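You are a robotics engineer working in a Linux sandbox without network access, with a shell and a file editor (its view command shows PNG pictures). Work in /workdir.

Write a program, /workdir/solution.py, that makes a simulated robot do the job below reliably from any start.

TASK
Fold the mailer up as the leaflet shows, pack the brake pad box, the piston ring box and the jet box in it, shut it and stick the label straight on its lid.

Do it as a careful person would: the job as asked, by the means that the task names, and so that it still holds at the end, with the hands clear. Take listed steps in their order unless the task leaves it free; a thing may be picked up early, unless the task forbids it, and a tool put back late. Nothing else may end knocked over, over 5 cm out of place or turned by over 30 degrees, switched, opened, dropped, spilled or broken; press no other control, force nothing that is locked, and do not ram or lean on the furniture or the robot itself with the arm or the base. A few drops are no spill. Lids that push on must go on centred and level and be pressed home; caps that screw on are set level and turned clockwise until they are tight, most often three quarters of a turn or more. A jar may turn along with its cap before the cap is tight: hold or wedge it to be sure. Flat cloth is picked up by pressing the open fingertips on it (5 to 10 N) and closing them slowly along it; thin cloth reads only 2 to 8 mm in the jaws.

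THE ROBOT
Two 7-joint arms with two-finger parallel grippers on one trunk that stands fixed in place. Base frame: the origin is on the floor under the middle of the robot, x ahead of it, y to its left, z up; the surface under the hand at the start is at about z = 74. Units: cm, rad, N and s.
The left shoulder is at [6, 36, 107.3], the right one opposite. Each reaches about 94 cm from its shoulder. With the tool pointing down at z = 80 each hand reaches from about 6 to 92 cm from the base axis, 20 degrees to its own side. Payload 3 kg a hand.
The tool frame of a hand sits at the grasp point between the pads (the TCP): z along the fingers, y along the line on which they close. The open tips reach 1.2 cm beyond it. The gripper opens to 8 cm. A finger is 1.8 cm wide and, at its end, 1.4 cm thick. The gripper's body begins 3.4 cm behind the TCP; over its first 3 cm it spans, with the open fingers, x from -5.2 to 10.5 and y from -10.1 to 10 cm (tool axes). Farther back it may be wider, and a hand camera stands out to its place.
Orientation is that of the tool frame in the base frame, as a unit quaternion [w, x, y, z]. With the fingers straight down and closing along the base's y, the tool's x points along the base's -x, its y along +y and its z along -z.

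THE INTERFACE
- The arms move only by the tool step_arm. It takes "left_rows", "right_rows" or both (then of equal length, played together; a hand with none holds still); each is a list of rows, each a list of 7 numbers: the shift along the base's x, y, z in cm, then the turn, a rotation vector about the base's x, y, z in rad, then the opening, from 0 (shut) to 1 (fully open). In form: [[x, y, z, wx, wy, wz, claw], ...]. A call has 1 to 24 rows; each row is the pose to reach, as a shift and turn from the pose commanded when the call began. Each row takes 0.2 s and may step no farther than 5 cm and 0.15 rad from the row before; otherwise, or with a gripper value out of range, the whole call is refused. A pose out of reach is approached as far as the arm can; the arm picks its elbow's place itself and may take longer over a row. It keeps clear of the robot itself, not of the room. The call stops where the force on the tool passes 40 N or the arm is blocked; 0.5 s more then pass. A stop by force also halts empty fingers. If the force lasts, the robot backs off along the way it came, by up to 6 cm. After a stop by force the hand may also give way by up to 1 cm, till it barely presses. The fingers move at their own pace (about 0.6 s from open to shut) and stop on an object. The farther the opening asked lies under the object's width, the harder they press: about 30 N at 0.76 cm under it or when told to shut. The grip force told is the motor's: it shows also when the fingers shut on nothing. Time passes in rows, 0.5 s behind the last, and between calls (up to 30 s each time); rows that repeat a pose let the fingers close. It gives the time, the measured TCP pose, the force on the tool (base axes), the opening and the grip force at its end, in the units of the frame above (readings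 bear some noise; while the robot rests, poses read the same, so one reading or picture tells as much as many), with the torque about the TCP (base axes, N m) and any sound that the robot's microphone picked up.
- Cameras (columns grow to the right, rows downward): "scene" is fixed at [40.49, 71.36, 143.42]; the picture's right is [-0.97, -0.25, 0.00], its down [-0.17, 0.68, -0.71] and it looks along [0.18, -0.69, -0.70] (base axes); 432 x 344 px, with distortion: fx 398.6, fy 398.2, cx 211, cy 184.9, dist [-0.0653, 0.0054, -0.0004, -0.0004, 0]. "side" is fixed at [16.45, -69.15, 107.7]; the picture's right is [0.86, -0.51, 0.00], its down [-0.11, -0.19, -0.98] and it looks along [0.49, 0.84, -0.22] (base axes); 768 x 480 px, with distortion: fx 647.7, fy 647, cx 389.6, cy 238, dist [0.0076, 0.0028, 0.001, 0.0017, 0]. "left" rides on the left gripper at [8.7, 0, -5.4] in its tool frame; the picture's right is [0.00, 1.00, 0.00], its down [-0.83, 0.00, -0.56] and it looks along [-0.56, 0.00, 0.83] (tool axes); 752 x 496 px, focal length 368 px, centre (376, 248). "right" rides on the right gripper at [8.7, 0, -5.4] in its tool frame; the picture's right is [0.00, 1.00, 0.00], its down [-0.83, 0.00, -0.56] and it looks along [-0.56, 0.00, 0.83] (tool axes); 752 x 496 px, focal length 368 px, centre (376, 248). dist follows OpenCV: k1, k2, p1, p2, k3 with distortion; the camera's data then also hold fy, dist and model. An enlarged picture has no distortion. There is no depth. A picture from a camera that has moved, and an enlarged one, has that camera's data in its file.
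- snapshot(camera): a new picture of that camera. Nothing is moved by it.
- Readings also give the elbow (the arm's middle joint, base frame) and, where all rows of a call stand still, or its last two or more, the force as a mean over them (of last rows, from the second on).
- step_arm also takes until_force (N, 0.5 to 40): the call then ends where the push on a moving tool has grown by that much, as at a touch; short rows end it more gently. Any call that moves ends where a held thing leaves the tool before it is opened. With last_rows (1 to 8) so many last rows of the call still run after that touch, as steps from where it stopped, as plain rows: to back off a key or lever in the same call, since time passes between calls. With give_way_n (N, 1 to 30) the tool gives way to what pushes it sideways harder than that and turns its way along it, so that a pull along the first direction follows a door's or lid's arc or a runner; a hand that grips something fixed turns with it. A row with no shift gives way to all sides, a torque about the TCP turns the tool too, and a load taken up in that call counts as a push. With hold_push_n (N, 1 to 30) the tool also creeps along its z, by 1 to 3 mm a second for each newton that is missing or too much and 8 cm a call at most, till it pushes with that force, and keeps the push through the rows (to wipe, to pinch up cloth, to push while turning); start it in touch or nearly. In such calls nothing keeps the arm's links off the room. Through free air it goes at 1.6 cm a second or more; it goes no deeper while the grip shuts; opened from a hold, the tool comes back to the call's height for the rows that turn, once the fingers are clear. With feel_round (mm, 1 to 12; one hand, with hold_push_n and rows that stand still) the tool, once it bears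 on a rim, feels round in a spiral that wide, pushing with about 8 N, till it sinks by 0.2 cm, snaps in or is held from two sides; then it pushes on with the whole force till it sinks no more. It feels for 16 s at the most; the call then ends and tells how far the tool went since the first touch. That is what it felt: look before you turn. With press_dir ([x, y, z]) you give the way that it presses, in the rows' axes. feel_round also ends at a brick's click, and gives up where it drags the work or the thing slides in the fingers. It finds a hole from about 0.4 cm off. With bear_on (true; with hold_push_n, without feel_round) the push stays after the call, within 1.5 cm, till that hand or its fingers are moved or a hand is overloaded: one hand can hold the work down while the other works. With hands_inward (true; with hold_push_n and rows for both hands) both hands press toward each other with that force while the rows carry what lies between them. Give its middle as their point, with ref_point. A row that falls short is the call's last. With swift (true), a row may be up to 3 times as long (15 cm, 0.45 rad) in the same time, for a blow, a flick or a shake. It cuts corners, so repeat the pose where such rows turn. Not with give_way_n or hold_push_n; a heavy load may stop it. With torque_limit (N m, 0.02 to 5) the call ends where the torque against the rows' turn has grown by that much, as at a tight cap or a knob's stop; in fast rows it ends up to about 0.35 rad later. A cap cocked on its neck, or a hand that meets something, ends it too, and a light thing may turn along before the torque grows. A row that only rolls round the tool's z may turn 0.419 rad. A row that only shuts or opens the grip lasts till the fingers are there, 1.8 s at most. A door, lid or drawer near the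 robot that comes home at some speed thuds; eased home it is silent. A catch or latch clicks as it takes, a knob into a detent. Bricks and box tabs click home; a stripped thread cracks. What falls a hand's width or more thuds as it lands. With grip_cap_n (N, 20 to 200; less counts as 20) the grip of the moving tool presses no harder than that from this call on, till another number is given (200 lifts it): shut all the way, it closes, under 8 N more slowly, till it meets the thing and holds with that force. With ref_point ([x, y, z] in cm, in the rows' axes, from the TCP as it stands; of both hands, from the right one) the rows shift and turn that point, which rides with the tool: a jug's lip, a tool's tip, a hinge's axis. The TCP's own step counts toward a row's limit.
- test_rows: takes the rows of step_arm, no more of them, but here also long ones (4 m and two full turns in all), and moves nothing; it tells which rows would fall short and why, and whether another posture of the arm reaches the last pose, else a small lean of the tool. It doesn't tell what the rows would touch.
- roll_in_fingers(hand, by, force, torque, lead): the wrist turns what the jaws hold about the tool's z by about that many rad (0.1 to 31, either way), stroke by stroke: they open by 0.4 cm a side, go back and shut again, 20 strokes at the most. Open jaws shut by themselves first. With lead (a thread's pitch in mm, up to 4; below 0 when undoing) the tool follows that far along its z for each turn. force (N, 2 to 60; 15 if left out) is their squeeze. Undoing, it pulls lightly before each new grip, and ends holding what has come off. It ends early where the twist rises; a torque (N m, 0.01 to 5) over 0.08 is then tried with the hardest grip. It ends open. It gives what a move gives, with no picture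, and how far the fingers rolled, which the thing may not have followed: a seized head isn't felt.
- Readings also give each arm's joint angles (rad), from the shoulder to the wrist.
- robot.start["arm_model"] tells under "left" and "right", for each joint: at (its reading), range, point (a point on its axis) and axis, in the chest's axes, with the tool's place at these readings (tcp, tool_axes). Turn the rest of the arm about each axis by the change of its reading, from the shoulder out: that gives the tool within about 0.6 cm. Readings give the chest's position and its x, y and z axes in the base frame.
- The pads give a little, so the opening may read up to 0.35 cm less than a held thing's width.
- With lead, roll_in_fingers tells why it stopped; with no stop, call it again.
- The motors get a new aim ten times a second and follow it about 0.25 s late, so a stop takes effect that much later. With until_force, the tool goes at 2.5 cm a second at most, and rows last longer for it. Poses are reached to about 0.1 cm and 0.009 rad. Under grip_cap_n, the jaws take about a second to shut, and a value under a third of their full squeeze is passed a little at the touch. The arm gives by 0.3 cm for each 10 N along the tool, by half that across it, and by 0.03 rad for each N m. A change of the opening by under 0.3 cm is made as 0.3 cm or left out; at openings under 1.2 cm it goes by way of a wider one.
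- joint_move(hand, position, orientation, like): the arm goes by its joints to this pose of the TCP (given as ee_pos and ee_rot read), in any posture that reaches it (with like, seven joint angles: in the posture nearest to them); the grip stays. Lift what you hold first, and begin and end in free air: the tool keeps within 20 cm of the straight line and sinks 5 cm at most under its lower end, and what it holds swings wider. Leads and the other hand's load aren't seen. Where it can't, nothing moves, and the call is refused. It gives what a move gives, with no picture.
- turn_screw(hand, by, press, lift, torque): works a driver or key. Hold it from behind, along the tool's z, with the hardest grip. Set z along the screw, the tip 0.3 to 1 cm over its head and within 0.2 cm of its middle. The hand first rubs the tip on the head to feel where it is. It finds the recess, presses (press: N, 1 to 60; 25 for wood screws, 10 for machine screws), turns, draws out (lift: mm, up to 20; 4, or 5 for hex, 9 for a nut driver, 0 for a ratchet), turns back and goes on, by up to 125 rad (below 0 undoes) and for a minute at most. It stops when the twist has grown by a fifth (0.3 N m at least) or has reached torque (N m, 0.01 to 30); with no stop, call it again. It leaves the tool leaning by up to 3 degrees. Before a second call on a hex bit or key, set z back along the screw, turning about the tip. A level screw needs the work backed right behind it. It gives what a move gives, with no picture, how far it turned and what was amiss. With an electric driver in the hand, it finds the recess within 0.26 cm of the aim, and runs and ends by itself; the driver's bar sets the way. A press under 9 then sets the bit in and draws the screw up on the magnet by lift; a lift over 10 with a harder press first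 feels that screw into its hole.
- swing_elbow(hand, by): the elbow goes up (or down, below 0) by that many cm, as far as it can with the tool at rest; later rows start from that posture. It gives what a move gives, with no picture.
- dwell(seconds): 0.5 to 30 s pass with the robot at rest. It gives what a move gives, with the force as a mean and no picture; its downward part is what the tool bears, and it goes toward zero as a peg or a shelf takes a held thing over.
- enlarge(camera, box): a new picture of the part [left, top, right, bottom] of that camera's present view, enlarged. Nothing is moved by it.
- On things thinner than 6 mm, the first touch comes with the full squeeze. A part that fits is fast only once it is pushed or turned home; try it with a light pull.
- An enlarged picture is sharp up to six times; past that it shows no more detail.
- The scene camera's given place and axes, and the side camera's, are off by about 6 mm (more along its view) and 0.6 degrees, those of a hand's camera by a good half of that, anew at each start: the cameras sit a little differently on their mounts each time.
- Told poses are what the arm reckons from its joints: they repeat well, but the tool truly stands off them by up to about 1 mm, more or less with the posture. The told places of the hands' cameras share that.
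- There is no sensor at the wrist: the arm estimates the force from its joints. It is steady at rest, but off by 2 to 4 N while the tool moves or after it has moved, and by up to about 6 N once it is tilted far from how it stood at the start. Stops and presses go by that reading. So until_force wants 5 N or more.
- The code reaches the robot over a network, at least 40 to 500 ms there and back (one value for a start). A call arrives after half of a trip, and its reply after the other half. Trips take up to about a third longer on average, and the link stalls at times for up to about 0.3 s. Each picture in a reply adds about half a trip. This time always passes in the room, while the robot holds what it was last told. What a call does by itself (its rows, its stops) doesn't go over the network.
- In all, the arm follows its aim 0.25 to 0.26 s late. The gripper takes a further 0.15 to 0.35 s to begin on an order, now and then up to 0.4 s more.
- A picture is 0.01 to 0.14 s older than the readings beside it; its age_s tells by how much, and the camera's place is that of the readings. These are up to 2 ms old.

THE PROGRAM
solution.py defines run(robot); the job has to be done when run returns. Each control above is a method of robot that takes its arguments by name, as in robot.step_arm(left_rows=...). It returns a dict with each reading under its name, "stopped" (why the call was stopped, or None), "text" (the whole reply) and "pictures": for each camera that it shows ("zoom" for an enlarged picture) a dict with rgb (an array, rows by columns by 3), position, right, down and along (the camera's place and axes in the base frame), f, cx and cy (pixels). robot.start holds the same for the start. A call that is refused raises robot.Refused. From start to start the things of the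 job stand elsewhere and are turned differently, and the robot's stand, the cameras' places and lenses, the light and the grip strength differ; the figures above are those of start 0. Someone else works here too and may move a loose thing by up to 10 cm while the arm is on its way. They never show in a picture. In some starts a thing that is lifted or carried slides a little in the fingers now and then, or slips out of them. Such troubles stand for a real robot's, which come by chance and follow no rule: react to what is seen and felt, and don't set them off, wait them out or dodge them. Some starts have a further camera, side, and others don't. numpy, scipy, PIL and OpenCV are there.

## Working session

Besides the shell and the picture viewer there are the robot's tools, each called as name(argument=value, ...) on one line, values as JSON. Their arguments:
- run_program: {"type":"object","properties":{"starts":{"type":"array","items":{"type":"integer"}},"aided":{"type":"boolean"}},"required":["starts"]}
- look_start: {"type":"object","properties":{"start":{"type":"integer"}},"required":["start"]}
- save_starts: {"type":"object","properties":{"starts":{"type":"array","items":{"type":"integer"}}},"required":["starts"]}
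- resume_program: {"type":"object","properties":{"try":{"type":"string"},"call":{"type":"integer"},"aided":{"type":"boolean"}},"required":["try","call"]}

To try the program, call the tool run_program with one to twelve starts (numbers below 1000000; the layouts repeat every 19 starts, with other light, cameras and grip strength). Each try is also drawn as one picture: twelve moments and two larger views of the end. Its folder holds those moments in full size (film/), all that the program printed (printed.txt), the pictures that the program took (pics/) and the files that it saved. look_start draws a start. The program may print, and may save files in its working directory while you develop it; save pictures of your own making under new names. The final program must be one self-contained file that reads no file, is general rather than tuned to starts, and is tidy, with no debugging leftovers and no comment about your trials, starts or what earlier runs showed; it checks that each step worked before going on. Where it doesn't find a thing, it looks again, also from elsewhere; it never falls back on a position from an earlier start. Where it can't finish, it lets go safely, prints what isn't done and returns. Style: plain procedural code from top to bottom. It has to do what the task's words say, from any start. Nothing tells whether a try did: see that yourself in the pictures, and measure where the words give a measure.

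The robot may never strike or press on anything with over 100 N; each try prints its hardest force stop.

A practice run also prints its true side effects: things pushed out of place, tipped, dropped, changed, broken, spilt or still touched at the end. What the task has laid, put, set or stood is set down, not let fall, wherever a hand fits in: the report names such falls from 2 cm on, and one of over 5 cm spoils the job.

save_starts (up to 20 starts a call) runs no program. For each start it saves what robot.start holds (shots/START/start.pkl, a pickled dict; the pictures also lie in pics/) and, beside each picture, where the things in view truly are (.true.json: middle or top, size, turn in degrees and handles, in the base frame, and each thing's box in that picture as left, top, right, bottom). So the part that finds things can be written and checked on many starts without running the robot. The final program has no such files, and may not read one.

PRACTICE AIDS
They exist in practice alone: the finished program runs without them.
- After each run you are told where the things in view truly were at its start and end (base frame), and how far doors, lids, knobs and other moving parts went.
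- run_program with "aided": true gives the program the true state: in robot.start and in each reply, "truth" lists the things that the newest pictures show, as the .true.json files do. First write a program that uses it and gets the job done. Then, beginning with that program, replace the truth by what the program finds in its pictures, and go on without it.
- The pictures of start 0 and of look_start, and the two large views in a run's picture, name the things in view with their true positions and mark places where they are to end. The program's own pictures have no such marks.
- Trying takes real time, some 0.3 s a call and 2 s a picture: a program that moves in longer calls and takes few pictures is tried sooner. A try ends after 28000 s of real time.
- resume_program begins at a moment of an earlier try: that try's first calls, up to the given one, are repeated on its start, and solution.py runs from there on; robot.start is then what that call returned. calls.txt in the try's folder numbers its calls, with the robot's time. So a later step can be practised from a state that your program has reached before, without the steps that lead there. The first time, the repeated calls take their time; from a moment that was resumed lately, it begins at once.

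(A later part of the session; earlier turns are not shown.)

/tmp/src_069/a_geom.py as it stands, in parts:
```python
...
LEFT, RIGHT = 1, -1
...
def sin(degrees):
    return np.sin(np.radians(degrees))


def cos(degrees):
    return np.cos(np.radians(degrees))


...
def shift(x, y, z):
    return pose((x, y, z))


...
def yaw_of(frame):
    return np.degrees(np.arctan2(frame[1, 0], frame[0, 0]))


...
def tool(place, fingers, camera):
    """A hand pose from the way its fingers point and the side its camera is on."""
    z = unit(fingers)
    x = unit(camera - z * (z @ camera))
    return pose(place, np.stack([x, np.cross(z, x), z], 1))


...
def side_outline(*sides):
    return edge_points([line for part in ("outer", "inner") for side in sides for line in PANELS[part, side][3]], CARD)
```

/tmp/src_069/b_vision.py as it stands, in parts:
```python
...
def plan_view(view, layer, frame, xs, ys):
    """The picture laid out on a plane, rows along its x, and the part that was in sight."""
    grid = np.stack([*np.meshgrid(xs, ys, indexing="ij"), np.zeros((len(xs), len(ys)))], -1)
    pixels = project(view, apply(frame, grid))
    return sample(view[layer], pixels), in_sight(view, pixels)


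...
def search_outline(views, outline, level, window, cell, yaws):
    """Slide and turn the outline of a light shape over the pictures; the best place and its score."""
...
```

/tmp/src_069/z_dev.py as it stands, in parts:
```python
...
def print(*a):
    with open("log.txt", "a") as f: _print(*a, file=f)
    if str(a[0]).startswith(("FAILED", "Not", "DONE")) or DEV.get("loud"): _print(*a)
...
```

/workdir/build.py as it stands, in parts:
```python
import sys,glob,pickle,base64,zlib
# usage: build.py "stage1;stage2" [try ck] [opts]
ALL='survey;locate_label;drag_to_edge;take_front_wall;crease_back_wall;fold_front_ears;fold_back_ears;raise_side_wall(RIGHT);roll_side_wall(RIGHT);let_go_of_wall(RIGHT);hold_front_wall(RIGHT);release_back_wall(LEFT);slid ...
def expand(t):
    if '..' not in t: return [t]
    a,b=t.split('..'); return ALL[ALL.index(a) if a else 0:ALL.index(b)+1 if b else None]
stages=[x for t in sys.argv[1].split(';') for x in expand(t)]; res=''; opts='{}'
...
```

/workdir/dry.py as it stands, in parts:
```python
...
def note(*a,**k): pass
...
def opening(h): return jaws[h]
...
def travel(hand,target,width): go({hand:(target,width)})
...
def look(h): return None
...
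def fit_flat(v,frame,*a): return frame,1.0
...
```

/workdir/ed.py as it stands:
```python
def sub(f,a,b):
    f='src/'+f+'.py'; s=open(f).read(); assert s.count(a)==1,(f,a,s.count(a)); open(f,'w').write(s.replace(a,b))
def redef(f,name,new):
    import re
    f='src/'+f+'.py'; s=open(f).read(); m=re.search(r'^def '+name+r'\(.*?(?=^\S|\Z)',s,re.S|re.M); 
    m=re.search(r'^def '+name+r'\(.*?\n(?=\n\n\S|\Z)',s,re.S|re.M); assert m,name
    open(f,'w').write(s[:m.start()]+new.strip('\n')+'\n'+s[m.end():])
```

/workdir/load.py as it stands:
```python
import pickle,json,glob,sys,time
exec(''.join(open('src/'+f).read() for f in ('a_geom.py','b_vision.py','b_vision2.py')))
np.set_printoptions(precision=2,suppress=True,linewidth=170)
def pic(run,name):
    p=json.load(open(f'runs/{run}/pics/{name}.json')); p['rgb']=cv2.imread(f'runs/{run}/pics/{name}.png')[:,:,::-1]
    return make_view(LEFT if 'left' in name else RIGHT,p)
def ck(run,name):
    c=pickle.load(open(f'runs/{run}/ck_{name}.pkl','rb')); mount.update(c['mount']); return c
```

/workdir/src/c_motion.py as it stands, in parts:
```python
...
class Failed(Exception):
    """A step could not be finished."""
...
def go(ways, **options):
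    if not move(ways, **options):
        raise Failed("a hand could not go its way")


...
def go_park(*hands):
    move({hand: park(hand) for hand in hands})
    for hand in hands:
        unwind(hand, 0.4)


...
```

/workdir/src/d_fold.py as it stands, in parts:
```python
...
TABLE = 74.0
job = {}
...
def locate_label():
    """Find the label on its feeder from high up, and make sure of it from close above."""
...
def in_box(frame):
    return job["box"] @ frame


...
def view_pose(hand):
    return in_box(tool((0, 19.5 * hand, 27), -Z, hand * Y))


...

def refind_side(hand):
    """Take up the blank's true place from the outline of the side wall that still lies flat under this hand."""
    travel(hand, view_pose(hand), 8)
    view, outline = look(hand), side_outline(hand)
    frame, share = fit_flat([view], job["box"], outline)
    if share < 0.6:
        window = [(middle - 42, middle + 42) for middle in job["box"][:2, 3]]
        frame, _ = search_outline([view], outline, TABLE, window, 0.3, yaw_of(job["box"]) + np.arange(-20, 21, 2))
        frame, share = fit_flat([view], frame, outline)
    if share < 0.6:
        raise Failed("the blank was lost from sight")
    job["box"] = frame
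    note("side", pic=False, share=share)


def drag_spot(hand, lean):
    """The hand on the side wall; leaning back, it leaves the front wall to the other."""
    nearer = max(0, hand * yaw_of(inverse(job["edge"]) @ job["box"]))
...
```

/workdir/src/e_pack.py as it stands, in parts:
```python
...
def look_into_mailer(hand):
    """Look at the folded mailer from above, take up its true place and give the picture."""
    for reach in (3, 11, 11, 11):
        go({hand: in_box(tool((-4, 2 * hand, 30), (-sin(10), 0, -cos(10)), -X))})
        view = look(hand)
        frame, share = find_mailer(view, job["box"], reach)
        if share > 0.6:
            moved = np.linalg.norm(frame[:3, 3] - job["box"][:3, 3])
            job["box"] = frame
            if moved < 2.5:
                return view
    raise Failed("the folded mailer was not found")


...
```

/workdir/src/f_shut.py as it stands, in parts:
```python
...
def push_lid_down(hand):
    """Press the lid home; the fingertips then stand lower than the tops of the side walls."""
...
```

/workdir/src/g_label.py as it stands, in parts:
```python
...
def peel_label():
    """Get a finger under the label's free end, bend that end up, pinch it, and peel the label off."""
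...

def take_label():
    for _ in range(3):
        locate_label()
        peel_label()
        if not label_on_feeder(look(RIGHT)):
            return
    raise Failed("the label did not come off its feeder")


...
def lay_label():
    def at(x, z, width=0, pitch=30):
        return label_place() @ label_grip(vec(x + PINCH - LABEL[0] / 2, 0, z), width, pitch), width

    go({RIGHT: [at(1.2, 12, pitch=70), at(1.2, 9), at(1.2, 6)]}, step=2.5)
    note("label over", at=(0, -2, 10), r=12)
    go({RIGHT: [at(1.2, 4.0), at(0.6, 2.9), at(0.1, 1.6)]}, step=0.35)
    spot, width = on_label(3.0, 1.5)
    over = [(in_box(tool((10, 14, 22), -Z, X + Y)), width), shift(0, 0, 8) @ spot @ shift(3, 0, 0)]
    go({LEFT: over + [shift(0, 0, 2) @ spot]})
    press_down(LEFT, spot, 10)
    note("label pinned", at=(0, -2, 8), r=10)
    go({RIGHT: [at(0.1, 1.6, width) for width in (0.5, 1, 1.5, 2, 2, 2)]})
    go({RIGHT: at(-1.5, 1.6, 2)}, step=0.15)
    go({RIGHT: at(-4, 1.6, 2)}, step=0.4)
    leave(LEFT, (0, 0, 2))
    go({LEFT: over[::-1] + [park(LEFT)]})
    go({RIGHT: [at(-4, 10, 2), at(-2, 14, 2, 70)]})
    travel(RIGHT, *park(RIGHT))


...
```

```bash
cd /workdir && for d in runs/075_start*; do echo "== $d"; grep -h "feeder:\|label on lid\|lid down\|lid 66\|flap touched\|pressed [0-9]\|drawn\|  #" $d/log.txt | sed 's/: .*M=/ M=/; s/| L.*R\[[^]]*\] [0-9.]*//' | cut -c1-150; done
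```

```text
== runs/075_start19
  #92 stopped in row 4 (left hand): the held thing left the tool; the comman 
  #209  heard: click, click
[215] pressed 2.81 o89.6 t89.1 i90.3 tab y0.77 z0.06 | F[ 1 -1  3] w1.78 z2.83 clicks 2
  #257  heard: click, click
[263] pressed 2.80 o89.6 t88.9 i90.5 tab y0.77 z0.06 | F[-1  0  3] w1.79 z2.82 clicks 2
[426] lid 66 M=[-0.   0.1  0.1 -1.3  0. ] 
[433] lid down M=[-0.   0.   0.1 -1.3  0. ]  z=7.09
[456] feeder M=[-0.1 -0.   0.1  0.4  0. ]  ratio=1.0
[519] label on lid M=[-0.1  0.   0.1  0.4  0. ]  xy=[-0.2  0. ] yaw=-0.77 share=1.0
== runs/075_start32
  #103 stopped in row 4 (left hand): the held thing left the tool; the comman 
  #219  heard: click, click
[225] pressed 2.78 o89.6 t88.8 i90.6 tab y0.77 z0.06 | F[1 0 3] w1.78 z2.81 clicks 2
  #267  heard: click, click
[273] pressed 2.79 o89.6 t88.5 i90.9 tab y0.77 z0.06 | F[1 0 2] w1.74 z2.82 clicks 2
  #312 stopped in row 5 (left hand): the held thing left the tool; the comman 
  #330 stopped in row 12 (left hand): the held thing left the tool; the comma 
[486] lid 66 M=[ 0.1  0.1  0.1 -1.1  0. ] 
[493] lid down M=[ 0.1 -0.   0.1 -1.1  0. ]  z=7.12
[516] feeder M=[-0.  -0.   0.1  0.4  0. ]  ratio=0.94
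[579] label on lid M=[0.  0.  0.1 0.3 0. ]  xy=[-0.2 -0. ] yaw=-0.35 share=1.0
== runs/075_start33
  #92 stopped in row 4 (left hand): the held thing left the tool; the comman 
  #125 stopped in row 3 (right hand): the held thing left the tool; the comma 
  #211  heard: click, click
[217] pressed 2.80 o90.3 t89.1 i90.7 tab y0.71 z0.05 | F[-3 -1 19] w1.75 z2.79 clicks 2
  #251 stopped in row 20 (left hand): the held thing left the tool; the comma 
  #258  heard: click, click
[262] pressed 2.78 o89.6 t89.5 i89.9 tab y0.77 z0.05 | F[0 1 4] w1.77 z2.77 clicks 2
[423] lid 66 M=[ 0.5  0.   0.1 -0.   0. ] 
[430] lid down M=[ 0.4 -0.1  0.1 -1.   0. ]  z=7.08
[455] feeder M=[-0.  -0.1  0.1  0.1  0. ]  ratio=0.98
[518] label on lid M=[ 0.  -0.1  0.1 -0.   0. ]  xy=[-0.4  0.1] yaw=-0.14 share=1.0
== runs/075_start41
  #88 stopped in row 4 (left hand): the held thing left the tool; the comman 
  #205  heard: click, click
[211] pressed 2.67 o89.6 t89.5 i90.0 tab y0.75 z0.05 | F[ 0 -1  2] w1.79 z2.76 clicks 2
  #253  heard: click, click
[259] pressed 2.67 o90.3 t89.1 i90.8 tab y0.70 z0.05 | F[-3  1 14] w1.78 z2.76 clicks 2
  #420 stopped in row 1 (left hand): the held thing left the tool; the comman 
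[422] lid 66 M=[0.9 0.2 0.  0.1 0. ] 
[429] lid down M=[ 0.8  0.1  0.  -0.9  0. ]  z=6.96
[452] feeder M=[-0.  -0.1  0.  -0.4  0. ]  ratio=1.15
[515] label on lid M=[ 0.1 -0.   0.   0.5  0. ]  xy=[-0.1 -0.3] yaw=1.02 share=1.0
== runs/075_start54
  #103 stopped in row 4 (left hand): the held thing left the tool; the comman 
  #106 stopped in row 4 (left hand): the held thing left the tool; the comman 
  #221  heard: click, click
[225] pressed 2.70 o89.6 t89.2 i90.2 tab y0.77 z0.06 | F[-1  0  4] w1.77 z2.81 clicks 2
  #267  heard: click, click
[273] pressed 2.65 o90.3 t89.1 i91.3 tab y0.64 z0.05 | F[-2  1 17] w1.77 z2.76 clicks 2
  #430 stopped in row 18 (left hand): the held thing left the tool; the comma 
  #432 stopped in row 5 (left hand): the held thing left the tool; the comman 
[437] lid 66 M=[ 0.4  0.2 -0.   0.1  0. ] 
[444] lid down M=[-0.  -0.  -0.  -1.9  0. ]  z=6.95
[467] feeder M=[-0.1 -0.  -0.  -0.3  0. ]  ratio=0.99
[530] label on lid M=[-0.1 -0.1 -0.  -0.3  0. ]  xy=[-0.1  0.1] yaw=-0.67 share=1.0
== runs/075_start55
  #93 stopped in row 4 (left hand): the held thing left the tool; the comman 
  #126 stopped in row 4 (right hand): the held thing left the tool; the comma 
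  #205 stopped in row 20 (right hand): the held thing left the tool; the comm 
  #209 stopped in row 16 (right hand): the held thing left the tool; the comm 
  #212  heard: click, click
[216] pressed 2.74 o89.6 t88.9 i90.5 tab y0.77 z0.06 | F[-1 -2  1] w1.76 z2.78 clicks 2
  #256  heard: click, click
[260] pressed 2.77 o89.6 t88.6 i90.9 tab y0.75 z0.06 | F[-3 -1  2] w1.74 z2.81 clicks 2
[426] lid 66 M=[ 0.2  0.1  0.1 -1.5  0. ] 
[433] lid down M=[ 0.1 -0.1  0.1 -1.5  0. ]  z=7.08
[456] feeder M=[-0.1 -0.1  0.1 -0.   0. ]  ratio=0.93
[519] label on lid M=[-0.1 -0.1  0.1 -0.1  0. ]  xy=[-0.3  0.1] yaw=-0.16 share=1.0
```

```bash
cd /workdir && python3 - <<'E'
exec(open('load.py').read())
for r in sorted(glob.glob('runs/075_start*')+glob.glob('runs/070_start[467]')+glob.glob('runs/070_start11')):
    r=r[5:]; c=ck(r,'take_label'); L=c['job']['label']
    fs=sorted(f.split('/')[-1][:-4] for f in glob.glob(f'runs/{r}/pics/*_right.png'))[-3:]
    out=[]
    for f in fs:
        v=pic(r,f)
        a,b=(np.median(plan_view(v,"light",L,s+np.arange(0,4,.5),np.arange(-2.5,2.6,.5))[0]) for s in (0,5))
        out.append('%s %.0f/%.0f=%.2f'%(f[:3],a,b,a/b))
    print(r,out)
E
grep -h "label pinched\|label lifted" runs/075_start*/log.txt | sed 's/.*R\[[^]]*\]//' | tr '\n' ' '; echo; grep -h "\] pressed: " runs/075_start*/log.txt | sed 's/.*| L\[[^]]*\]//' | awk '$1<1{print $1}' | sort | uniq -c
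```

```text
070_start11 ['245 42/42=1.00', '574 266/146=1.82', '576 266/140=1.89']
070_start4 ['232 225/204=1.11', '493 237/88=2.68', '495 200/75=2.67']
070_start6 ['233 255/255=1.00', '491 250/130=1.92', '493 258/137=1.88']
070_start7 ['223 267/267=1.00', '497 239/115=2.07', '499 264/124=2.13']
075_start19 ['492 234/83=2.83', '494 215/77=2.81', '506 68/68=1.00']
075_start32 ['555 243/90=2.72', '557 231/79=2.90', '568 80/84=0.94']
075_start33 ['492 256/92=2.77', '494 248/86=2.90', '506 95/97=0.98']
075_start41 ['490 266/149=1.79', '492 266/144=1.84', '503 133/116=1.15']
075_start54 ['505 258/114=2.26', '507 249/95=2.62', '518 110/110=0.99']
075_start55 ['495 209/80=2.63', '497 208/81=2.57', '509 70/75=0.93']
 0.03  0.03  0.04  0.04  0.05  0.05  0.04  0.04  0.05  0.05  0.04  0.04 
     18 0.00
```

```bash
cd /workdir && python3 - <<'E'
exec(open('ed.py').read())
import re
s=open('src/g_label.py').read()
s=re.sub(r'def label_on_feeder\(view\):.*?\n\n\n','',s,flags=re.S,count=1); open('src/g_label.py','w').write(s)
redef('g_label','take_label','''def take_label():
    for _ in range(3):
        locate_label()
        peel_label()
        if holds_label():
            return
    raise Failed("the label did not come off its feeder")
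''')
sub('g_label','def take_label():','''def holds_label():
    return opening(RIGHT) > 0.01


def take_label():''')
sub('g_label','''    note("label over", at=(0, -2, 10), r=12)
''','''    note("label over", at=(0, -2, 10), r=12)
    if not holds_label():
        raise Failed("the label slipped out of the fingers")
''')
redef('d_fold','refind_side','''def refind_side(hand):
    """Take up the blank's true place from the outline of the side wall that still lies flat under this hand."""
    outline = side_outline(hand)
    for elsewhere in ((0, 0, 0), (0, 2 * hand, 6), (3, 4 * hand, 2)):
        travel(hand, shift(*elsewhere) @ view_pose(hand), 8)
        view = look(hand)
        frame, share = fit_flat([view], job["box"], outline)
        if share < 0.6:
            window = [(middle - 42, middle + 42) for middle in job["box"][:2, 3]]
            frame, _ = search_outline([view], outline, TABLE, window, 0.3, yaw_of(job["box"]) + np.arange(-20, 21, 2))
            frame, share = fit_flat([view], frame, outline)
        if share >= 0.6:
            job["box"] = frame
            note("side", pic=False, share=share)
            return
    raise Failed("the blank was lost from sight")
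''')
sub('e_pack','''    for reach in (3, 11, 11, 11):
        go({hand: in_box(tool((-4, 2 * hand, 30), (-sin(10), 0, -cos(10)), -X))})
''','''    for reach, aside, height in ((3, 2, 30), (11, 2, 30), (11, 5, 33), (11, -1, 32)):
        go({hand: in_box(tool((-4, aside * hand, height), (-sin(10), 0, -cos(10)), -X))})
''')
sub('h_run','''    push_lid_down(LEFT)
    look_into_mailer(LEFT)
    go_park(LEFT)
''','''    push_lid_down(LEFT)
    go_park(LEFT)
''')
sub('h_run','''    take_label()
    lay_label()''','''    take_label()
    look_into_mailer(LEFT)
    go_park(LEFT)
    lay_label()''')
s=open('build.py').read().replace("push_lid_down(LEFT);look_into_mailer(LEFT);go_park(LEFT);take_label;","push_lid_down(LEFT);go_park(LEFT);take_label;look_into_mailer(LEFT);go_park( LEFT);"); open('build.py','w').write(s)
E
for d in runs/075_start* runs/070_start*; do echo "== $d: $(grep -h 'blank:' $d/log.txt | sed 's/.*M=\[\([^]]*\)\].*/\1/' | awk '{printf "%s,%s ",$1,$2}' | cut -c1-60) | $(grep -h 'hover' $d/log.txt | sed 's/.*xy=\(\[[^]]*\]\).*/\1/' | tr '\n' ' ')"; done; python3 build.py ".."
```

```text
== runs/075_start19: -0.,0. -0.,-0. -0.,-0.1 -0.1,-0.1 -0.,-0. -0.,-0.  | [58.8 34.4] [67.1 32.9] [69.6 21.6] 
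== runs/075_start32: 0.,-0.1 0.,-0.1 -0.,-0. -0.,-0.1 0.,-0. 0.,-0.  | [56.9 24.7] [56.9 22.3] [57.1 14.5] [74.6 12.6] [65.7 13.8] 
== runs/075_start33: -0.1,-0.1 -0.1,-0.1 -0.1,-0.1 -0.,-0.1 0.,-0. 0.,-0.  | [64.8 22. ] [79.  12.2] [77.7 23.9] 
== runs/075_start41: 0.,-0.2 0.,-0.1 0.1,-0.2 0.1,-0.1 0.1,-0.1  | [54.5 18.9] [73.9 15.2] [64.1 17.3] 
== runs/075_start54: -0.,0.1 -0.,0.1 -0.,0. 0.,0. 0.,0. 0.,0.  | [57.3 16.9] [68.7 14.4] [60.   8.6] 
== runs/075_start55: -0.1,-0. -0.1,-0. -0.1,-0.1 -0.1,-0. -0.2,-0. -0.2,-0.1  | [52.9 29.4] [68.  18.9] [53.4 22. ] 
== runs/070_start11: -0.1,-0.1 -0.1,-0.1 -0.1,-0. -0.,-0.1 -0.1,-0.1 -0.1,-0.1  | [53.4 37.2] [64.3 39.8] [37.9 17.1] [37.9 17.4] [67.1 29.5] [59.5 24.3] 
== runs/070_start2: -0.1,0.2 -0.1,0.1 -0.1,0.2 -0.1,0.2  | 
== runs/070_start4: -0.1,0.1 -0.1,0.1 -0.1,0. -0.1,0.1 -0.1,0.1 -0.1,0.1  | [60.5 34.6] [71.8 23.7] [59.4 24.1] 
== runs/070_start5: -0.,0.1 -0.,0.1 -0.,0.1 -0.,0.2  | [68.  14.4] [78.4 11.7] [51.7 18.7] 
== runs/070_start6: 0.,-0. 0.,-0.1 0.,-0.1 0.,-0.1 -0.,0. 0.1,0. 0.1,0.  | [62.2 22.9] [72.1 20.3] [76.2 30.7] 
== runs/070_start7: 0.1,-0.1 0.1,-0.1 0.1,-0.1 0.1,-0.1  | [71.4 26.3] [77.6 27.8] [71.8 19. ] 
```

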